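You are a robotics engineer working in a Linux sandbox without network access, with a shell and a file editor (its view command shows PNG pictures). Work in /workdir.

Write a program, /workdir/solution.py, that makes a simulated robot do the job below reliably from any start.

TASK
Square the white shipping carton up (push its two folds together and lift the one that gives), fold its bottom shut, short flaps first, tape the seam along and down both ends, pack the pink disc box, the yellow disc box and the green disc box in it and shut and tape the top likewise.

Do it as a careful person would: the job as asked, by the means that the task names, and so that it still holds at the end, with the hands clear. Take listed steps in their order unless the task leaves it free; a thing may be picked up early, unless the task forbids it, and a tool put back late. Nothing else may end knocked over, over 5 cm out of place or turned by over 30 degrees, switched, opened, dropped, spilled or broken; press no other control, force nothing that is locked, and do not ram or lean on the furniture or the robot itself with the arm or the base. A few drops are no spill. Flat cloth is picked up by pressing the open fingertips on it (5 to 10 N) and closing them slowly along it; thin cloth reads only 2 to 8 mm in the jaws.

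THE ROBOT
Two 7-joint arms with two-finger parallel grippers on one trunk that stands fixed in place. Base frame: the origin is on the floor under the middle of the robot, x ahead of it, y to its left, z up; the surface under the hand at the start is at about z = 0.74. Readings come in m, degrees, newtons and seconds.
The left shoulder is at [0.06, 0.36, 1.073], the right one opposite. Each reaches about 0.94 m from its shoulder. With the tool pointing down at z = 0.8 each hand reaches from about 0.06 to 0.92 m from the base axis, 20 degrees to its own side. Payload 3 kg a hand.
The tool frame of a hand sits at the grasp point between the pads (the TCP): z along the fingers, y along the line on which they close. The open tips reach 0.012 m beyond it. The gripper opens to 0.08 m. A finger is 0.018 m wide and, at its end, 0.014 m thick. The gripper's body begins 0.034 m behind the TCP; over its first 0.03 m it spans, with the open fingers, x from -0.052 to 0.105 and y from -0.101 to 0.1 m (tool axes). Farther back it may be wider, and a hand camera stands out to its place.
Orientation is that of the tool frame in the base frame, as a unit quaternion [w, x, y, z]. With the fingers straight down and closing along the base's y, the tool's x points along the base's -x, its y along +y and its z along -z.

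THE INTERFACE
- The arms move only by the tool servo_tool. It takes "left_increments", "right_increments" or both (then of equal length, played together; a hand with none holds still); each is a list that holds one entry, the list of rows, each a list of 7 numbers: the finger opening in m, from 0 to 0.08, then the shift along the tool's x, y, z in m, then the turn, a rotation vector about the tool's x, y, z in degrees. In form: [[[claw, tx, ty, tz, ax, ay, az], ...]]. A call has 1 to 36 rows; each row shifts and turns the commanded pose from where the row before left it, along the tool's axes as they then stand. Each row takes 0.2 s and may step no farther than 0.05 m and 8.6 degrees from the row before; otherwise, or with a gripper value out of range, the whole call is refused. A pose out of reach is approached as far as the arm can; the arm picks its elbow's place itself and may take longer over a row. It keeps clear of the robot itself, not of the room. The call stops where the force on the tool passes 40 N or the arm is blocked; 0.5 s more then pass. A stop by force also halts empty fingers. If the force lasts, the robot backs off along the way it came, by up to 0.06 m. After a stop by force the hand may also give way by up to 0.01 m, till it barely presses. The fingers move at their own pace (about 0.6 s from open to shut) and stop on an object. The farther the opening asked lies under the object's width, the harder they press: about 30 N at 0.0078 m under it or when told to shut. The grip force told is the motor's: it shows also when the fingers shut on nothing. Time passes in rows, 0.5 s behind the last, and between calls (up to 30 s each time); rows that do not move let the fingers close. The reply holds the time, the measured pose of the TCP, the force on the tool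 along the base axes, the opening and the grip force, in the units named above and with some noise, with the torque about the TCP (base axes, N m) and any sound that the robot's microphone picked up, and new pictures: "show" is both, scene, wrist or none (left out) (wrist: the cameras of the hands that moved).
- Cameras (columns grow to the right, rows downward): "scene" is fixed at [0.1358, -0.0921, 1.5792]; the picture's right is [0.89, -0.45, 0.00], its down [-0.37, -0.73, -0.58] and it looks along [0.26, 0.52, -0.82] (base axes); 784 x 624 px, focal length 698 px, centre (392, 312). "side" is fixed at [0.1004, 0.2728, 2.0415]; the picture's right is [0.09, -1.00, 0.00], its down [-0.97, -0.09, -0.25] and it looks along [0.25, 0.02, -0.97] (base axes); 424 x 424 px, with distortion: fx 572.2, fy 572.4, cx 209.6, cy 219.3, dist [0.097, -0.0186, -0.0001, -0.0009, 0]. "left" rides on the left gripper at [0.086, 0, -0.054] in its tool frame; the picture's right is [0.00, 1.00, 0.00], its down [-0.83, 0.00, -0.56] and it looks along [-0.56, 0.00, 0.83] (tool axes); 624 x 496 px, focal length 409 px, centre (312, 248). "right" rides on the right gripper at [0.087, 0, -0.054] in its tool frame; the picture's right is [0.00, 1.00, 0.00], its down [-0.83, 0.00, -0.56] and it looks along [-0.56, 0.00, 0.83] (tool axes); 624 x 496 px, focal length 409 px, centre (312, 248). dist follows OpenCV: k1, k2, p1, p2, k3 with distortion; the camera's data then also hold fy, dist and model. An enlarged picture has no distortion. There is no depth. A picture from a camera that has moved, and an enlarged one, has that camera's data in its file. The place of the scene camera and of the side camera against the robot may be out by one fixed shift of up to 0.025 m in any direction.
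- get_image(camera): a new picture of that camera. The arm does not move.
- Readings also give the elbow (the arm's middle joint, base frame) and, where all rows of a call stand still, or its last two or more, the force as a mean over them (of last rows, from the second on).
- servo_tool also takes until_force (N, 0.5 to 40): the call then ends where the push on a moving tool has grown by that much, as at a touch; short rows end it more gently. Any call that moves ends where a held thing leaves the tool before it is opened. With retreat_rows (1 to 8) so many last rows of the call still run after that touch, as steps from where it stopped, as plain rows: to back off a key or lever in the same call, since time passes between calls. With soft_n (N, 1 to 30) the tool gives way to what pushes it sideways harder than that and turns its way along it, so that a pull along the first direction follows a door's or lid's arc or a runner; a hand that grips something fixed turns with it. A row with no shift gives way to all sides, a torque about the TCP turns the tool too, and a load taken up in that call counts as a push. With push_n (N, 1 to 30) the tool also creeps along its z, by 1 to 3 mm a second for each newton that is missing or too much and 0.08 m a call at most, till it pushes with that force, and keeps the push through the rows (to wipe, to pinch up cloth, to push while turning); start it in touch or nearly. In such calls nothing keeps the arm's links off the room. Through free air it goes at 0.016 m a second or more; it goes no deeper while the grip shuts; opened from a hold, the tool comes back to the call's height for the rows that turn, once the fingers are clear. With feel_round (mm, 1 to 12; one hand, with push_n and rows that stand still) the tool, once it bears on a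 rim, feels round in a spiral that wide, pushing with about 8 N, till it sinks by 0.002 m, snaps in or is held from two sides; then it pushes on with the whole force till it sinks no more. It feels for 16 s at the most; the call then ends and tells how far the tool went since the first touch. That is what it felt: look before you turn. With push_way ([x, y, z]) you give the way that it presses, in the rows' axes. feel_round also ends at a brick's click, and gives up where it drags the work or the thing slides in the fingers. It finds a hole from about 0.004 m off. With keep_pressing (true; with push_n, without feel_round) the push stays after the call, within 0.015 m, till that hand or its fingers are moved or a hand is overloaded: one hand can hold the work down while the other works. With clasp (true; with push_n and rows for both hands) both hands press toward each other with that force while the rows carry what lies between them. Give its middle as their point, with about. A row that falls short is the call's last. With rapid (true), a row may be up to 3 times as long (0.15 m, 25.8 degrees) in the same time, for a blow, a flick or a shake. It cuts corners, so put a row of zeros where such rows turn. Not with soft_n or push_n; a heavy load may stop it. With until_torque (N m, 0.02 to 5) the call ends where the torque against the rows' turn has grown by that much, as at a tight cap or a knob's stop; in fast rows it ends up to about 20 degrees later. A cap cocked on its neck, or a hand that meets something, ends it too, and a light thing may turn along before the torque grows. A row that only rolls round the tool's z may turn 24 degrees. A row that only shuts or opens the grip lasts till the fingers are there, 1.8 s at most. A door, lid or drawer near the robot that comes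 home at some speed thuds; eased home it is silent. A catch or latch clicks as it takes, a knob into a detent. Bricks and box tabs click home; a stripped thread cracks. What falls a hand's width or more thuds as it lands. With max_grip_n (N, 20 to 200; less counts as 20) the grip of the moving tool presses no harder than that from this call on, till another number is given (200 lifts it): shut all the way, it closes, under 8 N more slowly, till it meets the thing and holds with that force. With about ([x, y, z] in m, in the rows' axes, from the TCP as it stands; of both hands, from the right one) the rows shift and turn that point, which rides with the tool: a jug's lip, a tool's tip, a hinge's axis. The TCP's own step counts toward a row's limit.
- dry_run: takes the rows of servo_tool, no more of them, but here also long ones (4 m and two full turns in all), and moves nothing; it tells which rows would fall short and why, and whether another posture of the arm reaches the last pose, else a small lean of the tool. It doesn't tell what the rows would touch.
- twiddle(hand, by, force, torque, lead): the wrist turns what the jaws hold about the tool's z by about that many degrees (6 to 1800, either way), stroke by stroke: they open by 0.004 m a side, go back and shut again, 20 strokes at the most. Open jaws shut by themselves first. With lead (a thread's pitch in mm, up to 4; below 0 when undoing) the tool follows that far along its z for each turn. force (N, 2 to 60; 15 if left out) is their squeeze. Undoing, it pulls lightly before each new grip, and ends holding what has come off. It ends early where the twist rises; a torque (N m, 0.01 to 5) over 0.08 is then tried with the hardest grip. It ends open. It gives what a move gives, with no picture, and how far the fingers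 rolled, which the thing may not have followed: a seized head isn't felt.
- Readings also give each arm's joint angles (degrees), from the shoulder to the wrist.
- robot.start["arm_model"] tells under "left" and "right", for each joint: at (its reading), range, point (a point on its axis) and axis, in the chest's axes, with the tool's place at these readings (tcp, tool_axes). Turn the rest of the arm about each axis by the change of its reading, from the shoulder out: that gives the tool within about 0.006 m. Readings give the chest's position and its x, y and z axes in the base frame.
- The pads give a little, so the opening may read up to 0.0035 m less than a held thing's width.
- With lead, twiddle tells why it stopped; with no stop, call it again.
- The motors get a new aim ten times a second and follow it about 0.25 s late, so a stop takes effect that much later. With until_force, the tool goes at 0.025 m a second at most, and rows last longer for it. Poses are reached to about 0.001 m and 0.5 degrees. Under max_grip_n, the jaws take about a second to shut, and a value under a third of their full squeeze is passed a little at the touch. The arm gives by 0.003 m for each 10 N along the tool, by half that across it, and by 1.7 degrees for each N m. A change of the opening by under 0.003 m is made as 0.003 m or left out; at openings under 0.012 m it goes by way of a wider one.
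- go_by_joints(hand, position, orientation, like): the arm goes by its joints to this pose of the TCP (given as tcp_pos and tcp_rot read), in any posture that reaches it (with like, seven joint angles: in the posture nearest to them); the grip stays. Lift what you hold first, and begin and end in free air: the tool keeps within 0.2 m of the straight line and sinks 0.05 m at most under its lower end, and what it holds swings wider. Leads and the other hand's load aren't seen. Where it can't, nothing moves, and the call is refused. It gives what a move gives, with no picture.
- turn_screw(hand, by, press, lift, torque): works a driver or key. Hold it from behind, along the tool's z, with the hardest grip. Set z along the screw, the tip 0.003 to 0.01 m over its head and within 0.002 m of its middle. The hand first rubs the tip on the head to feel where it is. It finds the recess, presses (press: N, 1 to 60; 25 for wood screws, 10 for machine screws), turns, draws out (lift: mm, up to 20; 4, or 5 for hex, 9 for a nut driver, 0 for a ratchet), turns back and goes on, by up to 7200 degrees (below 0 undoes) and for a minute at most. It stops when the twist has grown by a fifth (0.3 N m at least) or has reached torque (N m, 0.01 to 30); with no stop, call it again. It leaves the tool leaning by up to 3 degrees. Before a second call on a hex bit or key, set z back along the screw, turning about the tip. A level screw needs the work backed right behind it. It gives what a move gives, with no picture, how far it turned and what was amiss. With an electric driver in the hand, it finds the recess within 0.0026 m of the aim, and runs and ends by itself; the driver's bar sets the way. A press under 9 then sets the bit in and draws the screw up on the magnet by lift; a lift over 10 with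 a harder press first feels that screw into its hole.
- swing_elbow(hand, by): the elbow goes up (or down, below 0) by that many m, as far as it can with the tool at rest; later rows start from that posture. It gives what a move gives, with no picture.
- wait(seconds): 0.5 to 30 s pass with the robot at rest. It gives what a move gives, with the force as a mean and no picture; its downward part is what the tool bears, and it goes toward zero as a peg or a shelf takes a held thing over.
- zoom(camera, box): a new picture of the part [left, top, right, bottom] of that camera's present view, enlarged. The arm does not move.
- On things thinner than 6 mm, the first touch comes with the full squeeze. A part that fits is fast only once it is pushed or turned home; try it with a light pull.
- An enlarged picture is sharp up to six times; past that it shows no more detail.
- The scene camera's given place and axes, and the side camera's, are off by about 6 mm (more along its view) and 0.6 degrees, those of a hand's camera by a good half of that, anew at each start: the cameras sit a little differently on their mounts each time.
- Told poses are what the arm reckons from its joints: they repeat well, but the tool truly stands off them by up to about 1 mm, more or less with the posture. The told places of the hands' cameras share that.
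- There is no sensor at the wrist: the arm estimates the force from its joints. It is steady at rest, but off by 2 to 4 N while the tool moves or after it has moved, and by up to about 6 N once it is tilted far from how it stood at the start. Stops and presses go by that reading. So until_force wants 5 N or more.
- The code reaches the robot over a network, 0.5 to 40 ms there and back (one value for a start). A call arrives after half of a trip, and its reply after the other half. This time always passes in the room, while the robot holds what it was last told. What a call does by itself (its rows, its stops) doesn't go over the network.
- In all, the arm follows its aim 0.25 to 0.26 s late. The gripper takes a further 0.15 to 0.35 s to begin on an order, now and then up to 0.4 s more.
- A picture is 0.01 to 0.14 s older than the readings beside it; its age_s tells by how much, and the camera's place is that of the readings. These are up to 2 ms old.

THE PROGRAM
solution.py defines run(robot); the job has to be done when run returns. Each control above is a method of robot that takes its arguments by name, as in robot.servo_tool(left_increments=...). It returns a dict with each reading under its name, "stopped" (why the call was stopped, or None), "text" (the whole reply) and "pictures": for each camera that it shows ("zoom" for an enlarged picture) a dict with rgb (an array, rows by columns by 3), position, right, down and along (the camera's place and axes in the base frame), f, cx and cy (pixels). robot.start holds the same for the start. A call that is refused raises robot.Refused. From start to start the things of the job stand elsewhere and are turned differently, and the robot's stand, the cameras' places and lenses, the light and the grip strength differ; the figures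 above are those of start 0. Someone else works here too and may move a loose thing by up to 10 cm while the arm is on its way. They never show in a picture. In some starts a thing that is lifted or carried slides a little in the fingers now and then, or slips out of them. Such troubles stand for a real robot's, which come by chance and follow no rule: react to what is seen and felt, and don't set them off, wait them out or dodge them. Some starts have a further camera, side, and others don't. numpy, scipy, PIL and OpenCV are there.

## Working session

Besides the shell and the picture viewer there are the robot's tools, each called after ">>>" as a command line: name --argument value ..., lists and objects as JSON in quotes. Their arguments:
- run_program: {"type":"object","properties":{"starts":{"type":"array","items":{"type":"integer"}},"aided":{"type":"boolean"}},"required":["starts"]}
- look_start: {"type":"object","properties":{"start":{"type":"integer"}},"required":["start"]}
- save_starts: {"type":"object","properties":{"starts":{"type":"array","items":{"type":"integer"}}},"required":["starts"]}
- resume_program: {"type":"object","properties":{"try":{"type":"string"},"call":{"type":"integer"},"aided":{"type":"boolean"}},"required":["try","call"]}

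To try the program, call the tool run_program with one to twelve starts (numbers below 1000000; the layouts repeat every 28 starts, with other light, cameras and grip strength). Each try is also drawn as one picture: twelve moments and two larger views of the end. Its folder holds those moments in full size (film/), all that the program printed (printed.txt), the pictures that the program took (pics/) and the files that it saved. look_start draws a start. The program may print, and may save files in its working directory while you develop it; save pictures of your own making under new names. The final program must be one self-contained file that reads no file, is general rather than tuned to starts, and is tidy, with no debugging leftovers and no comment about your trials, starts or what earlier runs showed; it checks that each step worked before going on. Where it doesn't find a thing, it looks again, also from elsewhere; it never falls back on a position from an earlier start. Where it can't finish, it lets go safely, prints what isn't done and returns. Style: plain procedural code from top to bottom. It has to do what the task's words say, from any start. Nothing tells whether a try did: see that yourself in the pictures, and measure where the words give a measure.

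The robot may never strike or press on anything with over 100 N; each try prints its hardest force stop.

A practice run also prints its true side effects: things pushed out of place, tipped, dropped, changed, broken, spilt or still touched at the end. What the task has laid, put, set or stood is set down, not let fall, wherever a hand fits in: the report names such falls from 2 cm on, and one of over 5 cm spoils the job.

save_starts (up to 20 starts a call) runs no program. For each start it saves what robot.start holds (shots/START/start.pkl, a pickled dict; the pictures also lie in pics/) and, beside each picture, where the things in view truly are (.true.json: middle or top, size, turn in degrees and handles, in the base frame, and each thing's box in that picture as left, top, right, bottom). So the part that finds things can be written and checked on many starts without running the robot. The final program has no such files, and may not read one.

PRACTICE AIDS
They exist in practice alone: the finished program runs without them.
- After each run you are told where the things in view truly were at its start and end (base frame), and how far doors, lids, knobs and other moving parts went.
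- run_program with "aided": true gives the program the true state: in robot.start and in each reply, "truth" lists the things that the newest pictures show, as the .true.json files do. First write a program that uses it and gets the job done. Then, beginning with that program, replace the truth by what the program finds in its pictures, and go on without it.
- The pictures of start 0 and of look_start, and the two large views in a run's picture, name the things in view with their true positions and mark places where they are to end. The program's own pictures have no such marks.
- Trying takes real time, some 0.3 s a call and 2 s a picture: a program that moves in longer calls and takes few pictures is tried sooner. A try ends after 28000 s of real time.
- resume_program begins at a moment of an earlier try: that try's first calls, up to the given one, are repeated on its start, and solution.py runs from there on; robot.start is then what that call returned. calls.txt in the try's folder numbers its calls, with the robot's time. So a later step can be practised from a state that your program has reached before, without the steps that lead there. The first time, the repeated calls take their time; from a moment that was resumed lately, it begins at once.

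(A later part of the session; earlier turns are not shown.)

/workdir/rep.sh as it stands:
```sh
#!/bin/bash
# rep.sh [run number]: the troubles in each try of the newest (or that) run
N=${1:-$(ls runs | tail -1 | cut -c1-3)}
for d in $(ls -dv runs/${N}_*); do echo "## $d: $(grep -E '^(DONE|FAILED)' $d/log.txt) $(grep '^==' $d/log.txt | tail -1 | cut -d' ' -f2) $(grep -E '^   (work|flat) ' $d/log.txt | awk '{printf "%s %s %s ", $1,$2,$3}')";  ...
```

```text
truly, at the start (base frame, m): white shipping carton middle [0.476, 0.154, 0.741], turned -89.0 degrees; disc box middle [0.497, 0.436, 0.778], turned 177.0 degrees; white shipping carton inside top [0.432, 0.154, 0.813], turned -89.0 degrees; disc box middle [0.681, 0.275, 0.778], turned 54.0 degrees; disc box middle [0.627, 0.382, 0.778], turned 134.0 degrees; white shipping carton back wall middle [0.478, 0.014, 0.75], turned to 178.0 degrees (shut 90.0, open 0.0); white shipping carton back top flap middle [0.563, 0.015, 0.75], turned to 0.0 degrees (shut 90.0, open 0.0); white shipping carton right wall middle [0.478, -0.016, 0.744], turned to 2.0 degrees (shut 90.0, open 0.0); white shipping carton back bottom flap middle [0.392, 0.013, 0.75], turned to 0.0 degrees (shut 90.0, open 0.0); white shipping carton right top flap middle [0.56, -0.015, 0.744], turned to -0.0 degrees (shut 90.0, open 0.0); white shipping carton right bottom flap middle [0.396, -0.017, 0.744], turned to -0.0 degrees (shut 90.0, open 0.0); white shipping carton left wall middle [0.476, 0.184, 0.747], turned to 2.0 degrees (shut 90.0, open 0.0); white shipping carton front top flap middle [0.562, 0.155, 0.741], turned to 0.0 degrees (shut 90.0, open 0.0); white shipping carton front bottom flap middle [0.391, 0.153, 0.741], turned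 to 0.0 degrees (shut 90.0, open 0.0); white shipping carton left top flap middle [0.558, 0.185, 0.747], turned to 0.0 degrees (shut 90.0, open 0.0); white shipping carton left bottom flap middle [0.394, 0.183, 0.747], turned to 0.0 degrees (shut 90.0, open 0.0)
truly, at the end (base frame, m): white shipping carton middle [0.524, 0.158, 0.791], turned 2.0 degrees; disc box middle [0.574, 0.116, 0.784], turned 2.0 degrees; white shipping carton inside top [0.526, 0.086, 0.747], turned 2.0 degrees; disc box middle [0.576, 0.062, 0.784], turned -178.0 degrees; disc box middle [0.481, 0.084, 0.784], turned 1.0 degrees; white shipping carton left top flap middle [0.46, 0.084, 0.838], turned to 90.0 degrees (shut 90.0, open 0.0); white shipping carton back top flap middle [0.528, 0.05, 0.841], turned to 90.1 degrees (shut 90.0, open 0.0); white shipping carton front top flap middle [0.525, 0.122, 0.841], turned to 90.3 degrees (shut 90.0, open 0.0); white shipping carton back wall middle [0.529, 0.015, 0.791], turned to 90.1 degrees (shut 90.0, open 0.0); white shipping carton right top flap middle [0.593, 0.089, 0.838], turned to 90.0 degrees (shut 90.0, open 0.0); white shipping carton left wall middle [0.425, 0.083, 0.791], turned to 89.9 degrees (shut 90.0, open 0.0)
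truly, parts that move: white shipping carton back wall turns from 90 (shut) to 0 (open) degrees: 178 at the start, 48.8 to 178 on the way, 90.1 at the end; white shipping carton back top flap turns from 90 (shut) to 0 (open) degrees: 0 at the start, -107.1 to 90.3 on the way, 90.1 at the end; white shipping carton right wall turns from 90 (shut) to 0 (open) degrees: 2 at the start, 2 to 131.2 on the way, 89.9 at the end; white shipping carton back bottom flap turns from 90 (shut) to 0 (open) degrees: 0 at the start, -1.6 to 90.4 on the way, 90 at the end; white shipping carton right top flap turns from 90 (shut) to 0 (open) degrees: -0 at the start, -0 to 101.8 on the way, 90 at the end; white shipping carton right bottom flap turns from 90 (shut) to 0 (open) degrees: -0 at the start, -0 to 109.2 on the way, 89.7 at the end; white shipping carton left wall turns from 90 (shut) to 0 (open) degrees: 2 at the start, 2 to 131.2 on the way, 89.9 at the end; white shipping carton front top flap turns from 90 (shut) to 0 (open) degrees: 0 at the start, -108.4 to 90.3 on the way, 90.3 at the end

start 48: the program ran to its end; ended at 1056 s after 426 calls; force stops 0; side effects: none; picture: runs/080_start48/film.png
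truly, at the start (base frame, m): white shipping carton middle [0.628, 0.222, 0.741], turned -106.0 degrees; disc box middle [0.623, 0.484, 0.778], turned 180.0 degrees; white shipping carton inside top [0.586, 0.234, 0.813], turned -106.0 degrees; disc box middle [0.6, 0.391, 0.778], turned 64.0 degrees; disc box middle [0.497, 0.466, 0.778], turned -161.0 degrees; white shipping carton right bottom flap middle [0.503, 0.081, 0.744], turned to -0.0 degrees (shut 90.0, open 0.0); white shipping carton back bottom flap middle [0.508, 0.11, 0.75], turned to 0.0 degrees (shut 90.0, open 0.0); white shipping carton right wall middle [0.582, 0.058, 0.744], turned to 2.0 degrees (shut 90.0, open 0.0); white shipping carton back wall middle [0.59, 0.087, 0.75], turned to 178.0 degrees (shut 90.0, open 0.0); red tape gun middle [0.565, -0.099, 0.769], turned 9.0 degrees; white shipping carton right top flap middle [0.661, 0.036, 0.744], turned to -0.0 degrees (shut 90.0, open 0.0); white shipping carton back top flap middle [0.672, 0.064, 0.75], turned to 0.0 degrees (shut 90.0, open 0.0); white shipping carton front bottom flap middle [0.546, 0.245, 0.741], turned to 0.0 degrees (shut 90.0, open 0.0); white shipping carton left bottom flap middle [0.558, 0.273, 0.747], turned to 0.0 degrees (shut 90.0, open 0.0); white shipping carton left wall middle [0.637, 0.251, 0.747], turned to 2.0 degrees (shut 90.0, open 0.0); white shipping carton front top flap middle [0.711, 0.198, 0.741], turned to 0.0 degrees (shut 90.0, open 0.0)
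truly, at the end (base frame, m): white shipping carton middle [0.497, 0.179, 0.791], turned 3.0 degrees; disc box middle [0.553, 0.138, 0.784], turned -177.0 degrees; white shipping carton inside top [0.501, 0.108, 0.747], turned 3.0 degrees; disc box middle [0.553, 0.086, 0.784], turned -175.0 degrees; disc box middle [0.457, 0.106, 0.784], turned -177.0 degrees; white shipping carton left top flap middle [0.438, 0.106, 0.838], turned to 90.0 degrees (shut 90.0, open 0.0); white shipping carton back top flap middle [0.509, 0.072, 0.841], turned to 90.1 degrees (shut 90.0, open 0.0); white shipping carton front top flap middle [0.499, 0.144, 0.841], turned to 90.3 degrees (shut 90.0, open 0.0); white shipping carton back wall middle [0.511, 0.037, 0.791], turned to 92.7 degrees (shut 90.0, open 0.0); white shipping carton right top flap middle [0.57, 0.11, 0.838], turned to 90.0 degrees (shut 90.0, open 0.0); white shipping carton left wall middle [0.403, 0.103, 0.791], turned to 87.3 degrees (shut 90.0, open 0.0)
truly, parts that move: white shipping carton right bottom flap turns from 90 (shut) to 0 (open) degrees: -0 at the start, -0 to 107.7 on the way, 89.7 at the end; white shipping carton back bottom flap turns from 90 (shut) to 0 (open) degrees: 0 at the start, -1.6 to 90.4 on the way, 90 at the end; white shipping carton right wall turns from 90 (shut) to 0 (open) degrees: 2 at the start, 2 to 121.2 on the way, 87.3 at the end; white shipping carton back wall turns from 90 (shut) to 0 (open) degrees: 178 at the start, 58.8 to 178 on the way, 92.7 at the end; white shipping carton right top flap turns from 90 (shut) to 0 (open) degrees: -0 at the start, -0 to 100.8 on the way, 90 at the end; white shipping carton back top flap turns from 90 (shut) to 0 (open)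 degrees: 0 at the start, -107.4 to 90.3 on the way, 90.1 at the end; white shipping carton front bottom flap turns from 90 (shut) to 0 (open) degrees: 0 at the start, -1.5 to 90.3 on the way, 90 at the end; white shipping carton left bottom flap turns from 90 (shut) to 0 (open) degrees: 0 at the start, 0 to 108.7 on the way, 89.7 at the end

start 49: the program ran to its end; ended at 1052 s after 421 calls; force stops 0; side effects: none; picture: runs/080_start49/film.png
truly, at the start (base frame, m): white shipping carton middle [0.464, 0.237, 0.741], turned -85.0 degrees; disc box middle [0.412, 0.399, 0.778], turned 88.0 degrees; white shipping carton inside top [0.419, 0.233, 0.813], turned -85.0 degrees; disc box middle [0.66, 0.368, 0.778], turned 168.0 degrees; disc box middle [0.569, 0.447, 0.778], turned -41.0 degrees; white shipping carton right wall middle [0.478, 0.068, 0.744], turned to 2.0 degrees (shut 90.0, open 0.0); white shipping carton back wall middle [0.476, 0.098, 0.75], turned to 178.0 degrees (shut 90.0, open 0.0); white shipping carton left bottom flap middle [0.379, 0.26, 0.747], turned to 0.0 degrees (shut 90.0, open 0.0); white shipping carton right top flap middle [0.56, 0.075, 0.744], turned to -0.0 degrees (shut 90.0, open 0.0); white shipping carton right bottom flap middle [0.396, 0.061, 0.744], turned to -0.0 degrees (shut 90.0, open 0.0); white shipping carton back top flap middle [0.561, 0.105, 0.75], turned to 0.0 degrees (shut 90.0, open 0.0); white shipping carton back bottom flap middle [0.39, 0.09, 0.75], turned to 0.0 degrees (shut 90.0, open 0.0); red tape gun middle [0.56, -0.163, 0.769], turned 9.0 degrees; white shipping carton front bottom flap middle [0.378, 0.23, 0.741], turned to 0.0 degrees (shut 90.0, open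 0.0); white shipping carton left wall middle [0.461, 0.267, 0.747], turned to 2.0 degrees (shut 90.0, open 0.0); white shipping carton front top flap middle [0.549, 0.244, 0.741], turned to 0.0 degrees (shut 90.0, open 0.0)
truly, at the end (base frame, m): white shipping carton middle [0.539, 0.159, 0.791], turned 4.0 degrees; disc box middle [0.59, 0.122, 0.784], turned -176.0 degrees; white shipping carton inside top [0.544, 0.088, 0.747], turned 4.0 degrees; disc box middle [0.592, 0.065, 0.784], turned -176.0 degrees; disc box middle [0.497, 0.087, 0.784], turned -176.0 degrees; white shipping carton left top flap middle [0.478, 0.083, 0.838], turned to 90.0 degrees (shut 90.0, open 0.0); white shipping carton back top flap middle [0.547, 0.052, 0.841], turned to 90.1 degrees (shut 90.0, open 0.0); white shipping carton front top flap middle [0.542, 0.124, 0.841], turned to 90.3 degrees (shut 90.0, open 0.0); white shipping carton back wall middle [0.549, 0.016, 0.791], turned to 90.2 degrees (shut 90.0, open 0.0); white shipping carton left wall middle [0.443, 0.081, 0.791], turned to 89.8 degrees (shut 90.0, open 0.0); white shipping carton right top flap middle [0.61, 0.092, 0.838], turned to 90.0 degrees (shut 90.0, open 0.0)
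truly, parts that move: white shipping carton right wall turns from 90 (shut) to 0 (open) degrees: 2 at the start, 2 to 131.6 on the way, 89.8 at the end; white shipping carton back wall turns from 90 (shut) to 0 (open) degrees: 178 at the start, 48.4 to 178 on the way, 90.2 at the end; white shipping carton left bottom flap turns from 90 (shut) to 0 (open) degrees: 0 at the start, 0 to 106.2 on the way, 89.7 at the end; white shipping carton right top flap turns from 90 (shut) to 0 (open) degrees: -0 at the start, -0 to 101.4 on the way, 90 at the end; white shipping carton right bottom flap turns from 90 (shut) to 0 (open) degrees: -0 at the start, -0 to 108.6 on the way, 89.7 at the end; white shipping carton back top flap turns from 90 (shut) to 0 (open) degrees: 0 at the start, -108.9 to 90.3 on the way, 90.1 at the end; white shipping carton back bottom flap turns from 90 (shut) to 0 (open) degrees: 0 at the start, -1.5 to 90.3 on the way, 90 at the end; white shipping carton front bottom flap turns from 90 (shut) to 0 (open) degrees: 0 at the start, -1.5 to 90.3 on the way, 90 at the end
```

```bash
cd /workdir; ./rep.sh 080 170 7
```

```text
## runs/080_start28: DONE t=1018 15 work 442,163,0 0.8+2.5 flat 430,202,20 4.5+2.3 
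## runs/080_start31: FAILED spread the long top flaps 9 work 489,119,6 0.4+0.7 flat 441,89,5 1.1+1.0 
     !! t=600.7 the left forearm leant on something, up to 30 N
     !! t=600.7 stopped in row 12 (left hand): the arm was blocked (forearm on something outside)
SNAG spread the long top flaps: a move was stopped: stopped in row 12 (left hand): the arm was blocked (forearm on something outside)
[snag] t=600.7 | L p=480,228,927 e=0,0,0 F=-1,1,-1 g=0.0 q=83,-16,-71,152,-3,29,-70 | R p=503,10,928 e=0,0,0 F=-3,2,1 g=0.0 q=38,14,1,126,22,35,-76
     !! t=603.5 the left forearm leant on something, up to 13 N
     !! t=603.5 stopped in row 3 (left hand): the arm was blocked (forearm on something outside)
     !! t=605.2 the left forearm leant on something, up to 4 N
## runs/080_start39: DONE t=1098 15 work 542,118,0 0.2+0.1 flat 650,223,0 2.7+1.0 
   shift green 679,365,43 519,445,43 askew 0
   shift yellow 470,311,47 450,351,47 askew 30
## runs/080_start40: DONE t=1062 15 work 550,101,0 0.2+0.1 flat 523,134,10 1.9+0.9 
   shift pink 533,449,178 533,409,178 askew -42
     !! t=1035.8 heard: thud
     !! t=1035.8 stopped in row 16 (right hand): the held thing left the tool
SNAG tape the top: a move was stopped: stopped in row 16 (right hand): the held thing left the tool
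[snag] t=1035.8 | L p=562,142,913 e=0,0,0 F=1,1,0 q=11,13,5,131,64,42,-124 | R p=609,-150,1045 e=0,0,0 F=-1,-1,-1 g=0.0 q=9,17,10,98,9,80,17
## runs/080_start41: DONE t=1056 15 work 525,102,6 0.3+0.3 flat 456,105,10 0.7+1.1 
   shift yellow 510,474,215 510,434,215 askew 30
   shift green 720,268,90 720,288,90 askew 0
## runs/080_start42: DONE t=1053 15 work 556,130,-6 0.3+0.5 flat 550,181,-25 1.2+1.0 
     !! t=178.5 right hand : row 3 (row 3: the arm is stretched; short by 0.021 m and 0.0 degrees)
   shift yellow 597,511,195 597,471,195 askew 41
## runs/080_start43: DONE t=1260 15 work 524,100,0 0.3+0.1 flat 455,103,5 0.5+1.3 
     !! t=893.0 stopped in row 12 (right hand): the held thing left the tool
SNAG tape the top: a move was stopped: stopped in row 12 (right hand): the held thing left the tool
[snag] t=893.0 | L p=450,94,856 e=1,0,5 F=1,1,5 q=0,12,32,143,-14,28,46 | R p=537,-221,927 e=0,0,0 F=1,1,0 g=0.0 q=7,9,9,128,0,55,7
SNAG not done tape the top
SNAG tape the top: the tape is not cut.
[snag] t=1053.3 | L p=553,148,857 e=3,0,3 F=4,0,8 q=5,19,12,132,70,36,-131 | R p=408,85,982 e=-3,2,5 F=-5,-2,10 g=23.2 q=6,22,27,137,115,83,6
## runs/080_start44: DONE t=1029 15 work 552,99,0 0.4+0.1 flat 525,58,0 0.1+0.9 
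   shift pink 678,457,340 738,417,340 askew -42
## runs/080_start46: DONE t=1004 15 work 525,100,0 0.1+0.1 flat 477,85,1 -0.7+1.1 
## runs/080_start47: DONE t=1059 15 work 536,133,0 0.1+0.2 flat 533,139,-35 2.0+1.1 
     !! t=179.9 right hand : row 3 (row 3: the arm is stretched; short by 0.029 m and 0.0 degrees)
   shift yellow 600,495,176 600,475,176 askew -30
## runs/080_start48: DONE t=1056 15 work 502,115,0 0.2+0.4 flat 519,199,-25 3.4+1.3 
   shift yellow 598,392,64 718,412,64 askew 0
## runs/080_start49: DONE t=1052 15 work 537,95,2 0.2+0.1 flat 385,62,-4 1.2+2.0 
   shift green 569,448,-41 569,428,-41 askew -15
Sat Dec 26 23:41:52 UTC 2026
```

```bash
cd /workdir && ls && wc -l src/*.py && ls runs | tail -30 && cat b.sh rep.sh
```

```text
__pycache__
b.sh
ed.py
geo.py
gv.py
kin.py
lay.py
mk.sh
mkcache.py
mont.py
off.py
old
ortho.py
pics
rep.sh
runs
shots
show.sh
sim.py
solution.py
src
start0
t1.py
t10.py
t11.py
t12.py
t13.py
t14.py
t15.py
t16.py
t17.py
t18.py
t19.py
t2.py
t3.py
t4.py
t5.py
t6.py
t7.py
t8.py
t9.py
v
vis.py
    1 src/_r.py
  455 src/core.py
   92 src/dev.py
  116 src/find.py
  451 src/job.py
  157 src/paths.py
  218 src/room.py
  328 src/see.py
   31 src/truth.py
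   16 src/x1.py
   13 src/x2.py
 1878 total
069_start9
070_start9
071_start9
072_start9
073_start9
074_start9
075_start9
076_start9
077_start0
077_start11
077_start19
077_start2
077_start3
077_start5
077_start7
077_start9
078_start9
079_start9
080_start28
080_start31
080_start39
080_start40
080_start41
080_start42
080_start43
080_start44
080_start46
080_start47
080_start48
080_start49
#!/bin/bash
# b.sh [folder step] [last]: builds solution.py, for a fresh or a resumed run
if [ -n "$2" ]; then echo "RESUME=('$1',$2); LAST=${3:-99}" > src/_r.py; grep "^== $2 " runs/$1/log.txt; else echo "RESUME=None; LAST=${1:-99}" > src/_r.py; fi
./mk.sh src/see.py src/paths.py src/room.py src/find.py src/job.py src/_r.py src/x1.py
#!/bin/bash
# rep.sh [run number]: the troubles in each try of the newest (or that) run
N=${1:-$(ls runs | tail -1 | cut -c1-3)}
for d in $(ls -dv runs/${N}_*); do echo "## $d: $(grep -E '^(DONE|FAILED)' $d/log.txt) $(grep '^==' $d/log.txt | tail -1 | cut -d' ' -f2) $(grep -E '^   (work|flat) ' $d/log.txt | awk '{printf "%s %s %s ", $1,$2,$3}')"; grep -E "SNAG|!!|shift|snag\]" $d/log.txt | grep -v "heard: snap" | sed -e 's/Trouble while trying to //; s/(the readings are from after the stop)//; s/the force on the tool passed its limit at//; s/out of reach, approached as far as the arm can//; s/; the command.*//' | awk '!s[$0]++' | cut -c1-${2:-190} | head -${3:-6}; done; date
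```

```bash
cd /workdir && cat src/core.py
```

```text
import itertools
import re

import cv2
import numpy as np
from scipy.spatial import cKDTree
from scipy.spatial.transform import Rotation

X, Y, Z = np.eye(3)
HANDS = ('left', 'right')
SIDE = {'left': 1, 'right': -1}
TABLE, TALLEST = 0.74, 1.01
TIP = np.array([0, 0, 0.012])
EYE = np.array([0.0865, 0, -0.054])
S = {}


class Snag(Exception):
    """A step did not work out."""


# ---------------------------------------------------------------- geometry

def sin(degrees):
    return np.sin(np.radians(degrees))


def cos(degrees):
    return np.cos(np.radians(degrees))


def unit(v):
    return np.array(v, float) / np.linalg.norm(v)


def rot(axis, degrees):
    return Rotation.from_rotvec(unit(axis) * np.radians(degrees)).as_matrix()


def heading(degrees):
    return np.array([cos(degrees), sin(degrees), 0])


def azimuth(v):
    return np.degrees(np.arctan2(v[1], v[0]))


def wrap(degrees, period=360):
    return (degrees + period / 2) % period - period / 2


def turn_between(R0, R1):
    return Rotation.from_matrix(R0.T @ R1).as_rotvec(degrees=True)


def frame(z, x):
    """Axes with this z, and x as near to the given one as can be."""
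    z = unit(z)
    x = unit(x - z * (x @ z))
    return np.column_stack([x, np.cross(z, x), z])


def leaning(way, degrees):
    """The direction that leans from straight down toward a level way."""
    return way * sin(degrees) - Z * cos(degrees)


def tip_at(point, R, opening, tip=TIP):
    """The hand pose that puts a point of the fingers (tool axes) at a place."""
    return point - R @ np.array(tip), R, opening


def moved(pose, by):
    return (pose[0] + by,) + tuple(pose[1:])


def raised(pose, by):
    return moved(pose, by * Z)


def between(start, path, step, turn):
    """The poses at even steps from start through each pose of the path, as a list per leg."""
    legs = []
    for end in path:
        by = turn_between(start[1], end[1])
        count = int(np.ceil(max(np.linalg.norm(end[0] - start[0]) / step, np.linalg.norm(by) / turn, 1e-6) - 1e-9))
        legs.append((start, end, by, max(count, 1)))
        start = end
    return legs


def along(leg, share):
    start, end, by, _ = leg
    return start[0] + (end[0] - start[0]) * share, start[1] @ Rotation.from_rotvec(by * share, degrees=True).as_matrix()


# ---------------------------------------------------------------- moving the hands

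def measured(hand):
    w, x, y, z = S['reply'][hand + '_tcp_rot']
    return np.array(S['reply'][hand + '_tcp_pos']), Rotation.from_quat([x, y, z, w]).as_matrix()


def force(hand):
    return np.array(S['reply'][hand + '_ft_force'])


def jaws(hand):
    return S['reply'][hand + '_gripper_width']


def joints(hand):
    return np.array(S['reply'][hand + '_joint angles'], float)


def take_reply(reply):
    S['reply'] = reply
    for line in re.findall(r'heard: (.*)', reply['text']):
        S['heard'] += re.findall(r'[a-z]+', line)
    return reply


def sync(hand):
    S[hand] = measured(hand) + (S[hand][2],)


def servo(left=None, right=None, step=0.04, turn=8, hold=0, **options):
    """Leads the hands through their poses (place, axes, opening), leg by leg together. Tells why it stopped."""
    paths = {h: p if isinstance(p, list) else [p] for h, p in zip(HANDS, (left, right)) if p is not None}
    count = max(len(p) for p in paths.values())
    legs = {h: between(S[h], p + p[-1:] * (count - len(p)), step, turn) for h, p in paths.items()}
    poses = {h: [S[h]] for h in paths}
    for k in range(count):
        rows = max(legs[h][k][3] for h in paths)
        for h in paths:
            poses[h] += [along(legs[h][k], (i + 1) / rows) + (legs[h][k][1][2],) for i in range(rows)]
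    for h in paths:
        poses[h] += poses[h][-1:] * hold
    for first in range(0, len(poses[h]) - 1, 36):
        rows = {}
        for h in paths:
            part = poses[h][first:first + 37]
            rows[h + '_increments'] = [[[float(v) for v in (b[2], *(a[1].T @ (b[0] - a[0])), *turn_between(a[1], b[1]))]
                                        for a, b in zip(part, part[1:])]]
            S[h] = part[-1]
        reply = take_reply(S['robot'].servo_tool(**rows, **options))
        trace(paths)
        if reply['stopped'] or 'commanded pose' in reply['text'] or 'push_n' in options:
            for h in paths:
                sync(h)
        if reply['stopped']:
            return reply['stopped']
    return None


def work(left=None, right=None, **options):
    """A move that may touch things, and must get to its end."""
    stopped = servo(left, right, **options)
    if stopped:
        raise Snag('a move was stopped: ' + stopped)


def move(left=None, right=None, **options):
    """A move through free air; what it misses its end by is made good."""
    work(left, right, **options)
    for hand, path in zip(HANDS, (left, right)):
        for attempt in range(3):
            aim, (place, axes) = S[hand], measured(hand)
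            if path is None or np.linalg.norm(aim[0] - place) < 0.002 and np.linalg.norm(turn_between(aim[1], axes)) < 0.8:
                break
            if attempt == 2:
                if np.linalg.norm(aim[0] - place) > 0.01:
                    sync(hand)
                    raise Snag('the %s hand does not reach its place' % hand)
            else:
                sync(hand)
                work(**{hand: aim}, step=0.02, turn=4, hold=1)


def shifted(hand, by):
    return moved(S[hand], by)


def set_jaws(hand, opening):
    work(**{hand: S[hand][:2] + (opening,)}, hold=3)
    return jaws(hand)


def pause(seconds):
    take_reply(S['robot'].wait(seconds=seconds))


# ---------------------------------------------------------------- choosing the arms' postures

# Balls that cover an arm: its shoulder, then its links, its wrist and its hand from these numbers on.
BALL_RADII = np.array([75, 75, 75, 75, 75, 65, 65, 65, 65, 50, 50, 50, 60, 55, 55, 55, 38, 38, 38, 28, 20]) / 1000
LINKS, WRIST, HAND = 3, 13, 16
TOOL_BALLS = np.array([[0, 0, -.245], [0, 0, -.2], [0, 0, -.15], [0, -.068, -.07], [0, 0, -.07], [0, .068, -.07],
                       [.093, 0, -.068], [0, 0, -.005]])


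def arm_chain(hand, Q):
    """Tool places, tool axes, joint points and joint axes for a batch of joint readings."""
    model = S['arms'][hand]
    R, t, points, axes = np.tile(np.eye(3), (len(Q), 1, 1)), np.tile(S['chest'], (len(Q), 1)), [], []
    for i in range(7):
        axis, point = unit(model['axis'][i]), np.array(model['point'][i])
        points.append(R @ point + t)
        axes.append(R @ axis)
        Ri = Rotation.from_rotvec((Q[:, i:i + 1] - model['at'][i]) * axis, degrees=True).as_matrix()
        t, R = t + np.einsum('nij,nj->ni', R, point - Ri @ point), R @ Ri
    return R @ np.array(model['tcp']) + t, R @ np.array(model['tool_axes']).T, np.stack(points, 1), np.stack(axes, 1)


def arm_balls(hand, Q):
    p, R, points, axes = arm_chain(hand, Q)
    shoulder, upper, elbow, wrist = (points[:, i] for i in (1, 2, 3, 4))
    balls = [shoulder - 0.12 * Z, shoulder + 0.06 * axes[:, 1], shoulder - 0.06 * axes[:, 1]]
    balls += [(shoulder + upper) / 2, upper, elbow + 0.05 * axes[:, 3], elbow - 0.05 * axes[:, 3]]
    forearm = SIDE[hand] * axes[:, 4]
    balls += [wrist + back * forearm for back in (0.3, 0.2)]
    balls += [wrist + back * forearm - 0.085 * axes[:, 5] for back in (0.13, 0.06, 0)] + [wrist]
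    return np.concatenate([np.stack(balls, 1), p[:, None] + TOOL_BALLS @ R.transpose(0, 2, 1)], 1)


def arm_solve(hand, Q, place, axes, rounds):
    """Moves each posture to the pose by the least joint motion, as the servo does."""
    for left in range(rounds, -1, -1):
        p, R, points, joint_axes = arm_chain(hand, Q)
        miss = np.hstack([place - p, 0.3 * Rotation.from_matrix(axes @ R.transpose(0, 2, 1)).as_rotvec()])
        if not left:
            return Q, np.linalg.norm(miss, axis=1)
        J = np.concatenate([np.cross(joint_axes, p[:, None] - points), 0.3 * joint_axes], 2)
        dq = (J @ np.linalg.solve(J.transpose(0, 2, 1) @ J + 1e-4 * np.eye(6), miss[..., None]))[..., 0]
        Q = Q + np.degrees(dq / np.maximum(1, np.abs(dq).max(1, keepdims=True) / 0.4))


def shortfall(room, wanted):
    return np.clip(1 - room / wanted, 0, None) ** 2


def posture_cost(hand, Q, other, paired=False):
    """Grows near the joints' ends, the room's wall, the things on the table and the other arm's balls.
    Hands that work as a pair may come near each other."""
    low, high = np.array(S['arms'][hand]['range']).T
    low[3] = 30
    margin = np.minimum(Q - low, high - Q)
    cost = shortfall(margin, 25).sum(1) + 20 * (margin.min(1) < 2) + 0.5 * (Q[:, 2] / 90) ** 2
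    balls = arm_balls(hand, Q)
    normal, distance = S['wall']
    to_wall = distance - balls @ normal - BALL_RADII
    cost += 6 * shortfall(to_wall[:, LINKS:WRIST].min(1), 0.05) + shortfall(to_wall[:, WRIST:].min(1), 0.03)
    cluttered = (hand == 'left') | (to_wall > S['lane']) & ((balls - S['corner']) @ S['inward'] > -BALL_RADII)
    cost += 3 * shortfall((balls[..., 2] - BALL_RADII - TABLE - 0.09 * cluttered)[:, LINKS:HAND].min(1), 0.04)
    cost += 0.3 * shortfall(balls[:, 5:7, 2].mean(1) - 1.0, 0.3)
    gaps = np.linalg.norm(balls[:, :, None] - other, axis=3) - BALL_RADII[:, None] - BALL_RADII
    gaps[..., HAND:, HAND:] += 1 if paired else -0.015
    gap = gaps.min((1, 2))
    return cost + 4 * shortfall(gap, 0.06) + 20 * (gap < 0.004) + 20 * (to_wall[:, LINKS:].min(1) < 0.002)


def follow(hand, Q, path, other):
    """The worst cost of each posture as the servo leads it along the path, and the postures at the path's poses.
    The other arm's balls are given for each pose if the hands work as a pair, or once if it stands still."""
    paired, other = len(other) > 1, np.broadcast_to(other, (len(path),) + other.shape[1:])
    worst, track = posture_cost(hand, Q, other[0], paired), [Q]
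    for k, leg in enumerate(between(path[0], path[1:], 0.04, 10)):
        for i in range(leg[3]):
            share, before = (i + 1) / leg[3], Q
            Q, miss = arm_solve(hand, Q, *along(leg, share), 3)
            jump = np.clip(np.abs(Q - before).max(1) / 22 - 1, 0, None)
            cost = posture_cost(hand, Q, other[k] * (1 - share) + other[k + 1] * share, paired)
            worst = np.maximum(worst, cost + 1000 * miss * (miss > 0.001) + 3 * jump)
        track.append(Q)
    return worst, np.stack(track, 1)


def postures(hand, pose):
    """A spread of the postures that reach a pose."""
    low, high = np.array(S['arms'][hand]['range']).T
    spread = (-60, -30, 0, 30, 60)
    Q = np.array([joints(hand)] + [[a, 25, b, 120, c, 55, 0] for a in spread for b in spread for c in (-110, -40, 40, 110)])
    twist = Rotation.from_matrix(arm_chain(hand, Q)[1].transpose(0, 2, 1) @ pose[1]).as_quat()
    Q[:, 6] -= SIDE[hand] * np.degrees(2 * np.arctan2(twist[:, 2], twist[:, 3]))
    Q, miss = arm_solve(hand, Q, pose[0], pose[1], 20)
    Q = wrap(Q - (low + high) / 2) + (low + high) / 2
    Q = Q[(miss < 0.001) & (Q > low).all(1) & (Q < high).all(1)]
    return Q[np.unique(np.round(Q / 8), axis=0, return_index=True)[1]]


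def other_arm(hand):
    other = HANDS[hand == 'left']
    return arm_balls(other, joints(other)[None])


def other_shoulder(hand):
    return other_arm(hand) + 9 * (np.arange(len(BALL_RADII)) >= LINKS)[:, None]


def plan(hand, path, standing, working=None):
    """The ways to get to the path's first pose, the best first: (rank, postures along the path, whether by the joints).
    The other arm's balls are given as it stands meanwhile, and as it then works along the path, if it does."""
    now, Q = joints(hand)[None], postures(hand, path[0])
    at_rest = posture_cost(hand, now, standing[0])[0]
    way, track = follow(hand, now, [S[hand], path[0]], standing)
    start, ways = measured(hand)[0], np.zeros(len(Q))
    for share in np.linspace(0.1, 0.9, 7) if len(Q) else ():
        midway = now + (Q - now) * share
        place = arm_chain(hand, midway)[0]
        stray = np.linalg.norm(place - start - (path[0][0] - start) * share, axis=1)
        sunk = min(start[2], path[0][0][2]) - place[:, 2]
        ways = np.maximum(ways, posture_cost(hand, midway, standing[0]) + 2 * (stray > 0.18) + 2 * (sunk > 0.045))
    effort = np.append(0.25 + 0.07 * (np.abs(Q - now)[:, :6].sum(1) / 90) ** 2, 0)
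    cost, tracks = follow(hand, np.vstack([Q, track[:, -1]]), path, standing if working is None else working)
    rank = cost + effort + 0.7 * np.clip(np.append(ways, way) - np.maximum(cost, at_rest), 0, None)
    return [(rank[k], tracks[k], k < len(Q)) for k in np.argsort(rank) if rank[k] < 15]


def clear_height(axes):
    """How high the tool must be, turned this way, for the whole hand to pass over all that stands on the table."""
    return TALLEST + 0.07 - ((TOOL_BALLS @ axes.T)[:, 2] - BALL_RADII[-len(TOOL_BALLS):]).min()


def above(pose):
    return raised(pose, max(0, clear_height(pose[1]) - pose[0][2]))


def rise(*hands):
    low = {h: above(S[h]) for h in hands if above(S[h])[0][2] > S[h][0][2] + 0.005}
    if low:
        work(**low)


def travel(hand, pose, ways):
    """Takes the first of these ways that the robot will go. Gives the postures planned from there on."""
    x, y, z, w = Rotation.from_matrix(pose[1]).as_quat()
    for rank, track, by_joints in ways[:6]:
        if by_joints:
            try:
                reply = take_reply(S['robot'].go_by_joints(hand=hand, position=pose[0].tolist(), like=track[0].tolist(),
                                                           orientation=[float(v) for v in (w, x, y, z)]))
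            except S['robot'].Refused:
                continue
            sync(hand)
            if reply['stopped']:
                raise Snag('a move was stopped: ' + reply['stopped'])
        move(**{hand: pose})
        trace_plan(hand, rank, by_joints, track)
        return track
    raise Snag('the %s arm has no posture for the next move' % hand)


def apart(right, left, distance=0.32):
    """The right hand's pose, taken so far to its side that both hands can turn freely."""
    ahead, aside, _ = (left[0] - right[0]) @ rot(Z, S['work'][2])
    by = np.sqrt(distance ** 2 - ahead ** 2) - aside if abs(ahead) < distance else 0
    return moved(right, -max(by, 0) * heading(S['work'][2] + 90))


def reach_both(*choices):
    """Takes both hands over the first poses of two paths that are gone in step, in postures that suit the whole paths.
    Of several such pairs it takes the easiest, and tells which."""
    rise(*HANDS)
    found = []
    for ahead, distance in ((0, 0.32), (0.1, 0.32), (0, 0.22)):
        for k, (left, right) in enumerate(choices):
            waiting = apart(moved(above(right[0]), ahead * heading(S['work'][2])), left[0], distance)
            left, right = [above(left[0])] * 2 + left, [waiting, above(right[0])] + right
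            for rank, track, _ in plan('left', left, other_shoulder('left'))[:4]:
                ways = plan('right', right, other_arm('right'), arm_balls('left', track))
                found += [(rank + ways[0][0] + (distance < 0.3), k, left, right, ways)] if ways else []
        if found and min(entry[0] for entry in found) < 4.5:
            break
    if not found:
        raise Snag('the arms have no postures for the next move')
    _, best, left, right, ways = min(found, key=lambda entry: entry[0])
    track = travel('right', right[0], ways)
    travel('left', left[0], plan('left', left, other_arm('left'), arm_balls('right', track)))
    move(right=right[1])
    return best


def looking(target, way, slope, distance):
    """The hand pose whose camera sees the target along a level way, so many degrees downward."""
    axes = frame(leaning(way, 56 - slope), -way)
    return target - distance * leaning(way, 90 - slope) - axes @ EYE, axes, 0.08


def reach(hand, *paths):
    """Takes the hand over the first pose of a path, in a posture that suits the whole path; if need be by a detour.
    Of several paths it takes the first that is easy for the arm, or else the easiest, and tells which."""
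    rise(hand)
    found = []
    for detour in (0 * Z, -0.12 * S['wall'][0], 0.1 * S['inward']):
        for k, path in enumerate(paths):
            over = [moved(above(path[0]), detour), above(path[0])]
            ways = plan(hand, over + path, other_arm(hand))
            found += [(ways[0][0] + 0.2 * k + 0.3 * detour.any(), k, over, ways)] if ways else []
            if ways and found[-1][0] < 1.5:
                break
        if found and min(entry[0] - 0.2 * entry[1] for entry in found) < 2.5:
            break
    if not found:
        raise Snag('the %s arm has no posture for the next move' % hand)
    _, best, over, ways = min(found, key=lambda entry: entry[0])
    travel(hand, over[0], ways)
    if (over[0][0] != over[1][0]).any():
        move(**{hand: over[1]})
    return best


def hand_balls(poses):
    return np.vstack([place + TOOL_BALLS @ axes.T for place, axes, _ in poses])


def park(*hands, clear_of=()):
    """Each hand goes to its own side, from where it looks at the work; farther back if the other hand is to take some poses."""
    rise(*hands)
    if 'right' in hands and np.linalg.norm(apart(S['right'], S['left'])[0] - S['right'][0]) > 0:
        work(right=apart(S['right'], S['left']))
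    x, y, yaw = S['work']
    for hand in sorted(hands, reverse=True):
        views = [looking(np.array([x, y, TABLE + 0.14]), heading(yaw - aside * SIDE[hand]), slope - 50 * more, distance + more)
                 for more in ((0.14, 0.07, 0) if clear_of else (0,))
                 for aside, slope, distance in ((55, 52, 0.48), (40, 49, 0.5), (70, 55, 0.48), (85, 62, 0.48), (25, 42, 0.52), (15, 35, 0.6))]
        if clear_of:
            views.sort(key=lambda view: -min(cKDTree(hand_balls(clear_of)).query(hand_balls([view]))[0].min(), 0.19))
        reach(hand, *([view] for view in views))


def make_way(hand, path):
    park(HANDS[hand == 'left'], clear_of=[above(path[0])] + path)


def strain(hand, path):
    """The least that a path asks of an arm, if the other arm is out of the way."""
    Q = postures(hand, path[0])
    return follow(hand, Q, path, other_shoulder(hand))[0].min() if len(Q) else np.inf


def reach_either(options):
    """Of several (hand, path), takes a hand over the start of one that is easy for it. Gives that one."""
    loads = [strain(hand, [above(path[0])] + path) + 0.1 * k for k, (hand, path) in enumerate(options)]
    hand = options[np.argmin(loads)][0]
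    paths = [options[k][1] for k in np.argsort(loads) if options[k][0] == hand]
    make_way(hand, paths[0])
    return hand, paths[reach(hand, *paths)]


def begin(robot):
    S.update(robot=robot, arms=robot.start['arm_model'], chest=np.array(robot.start['chest position']),
             heard=[], lane=0, casts={}, mounts=np.zeros((2, 6)), at={}, held={})
    take_reply(robot.start)
    for hand in HANDS:
        S[hand] = measured(hand) + (min(jaws(hand), 0.08),)
```

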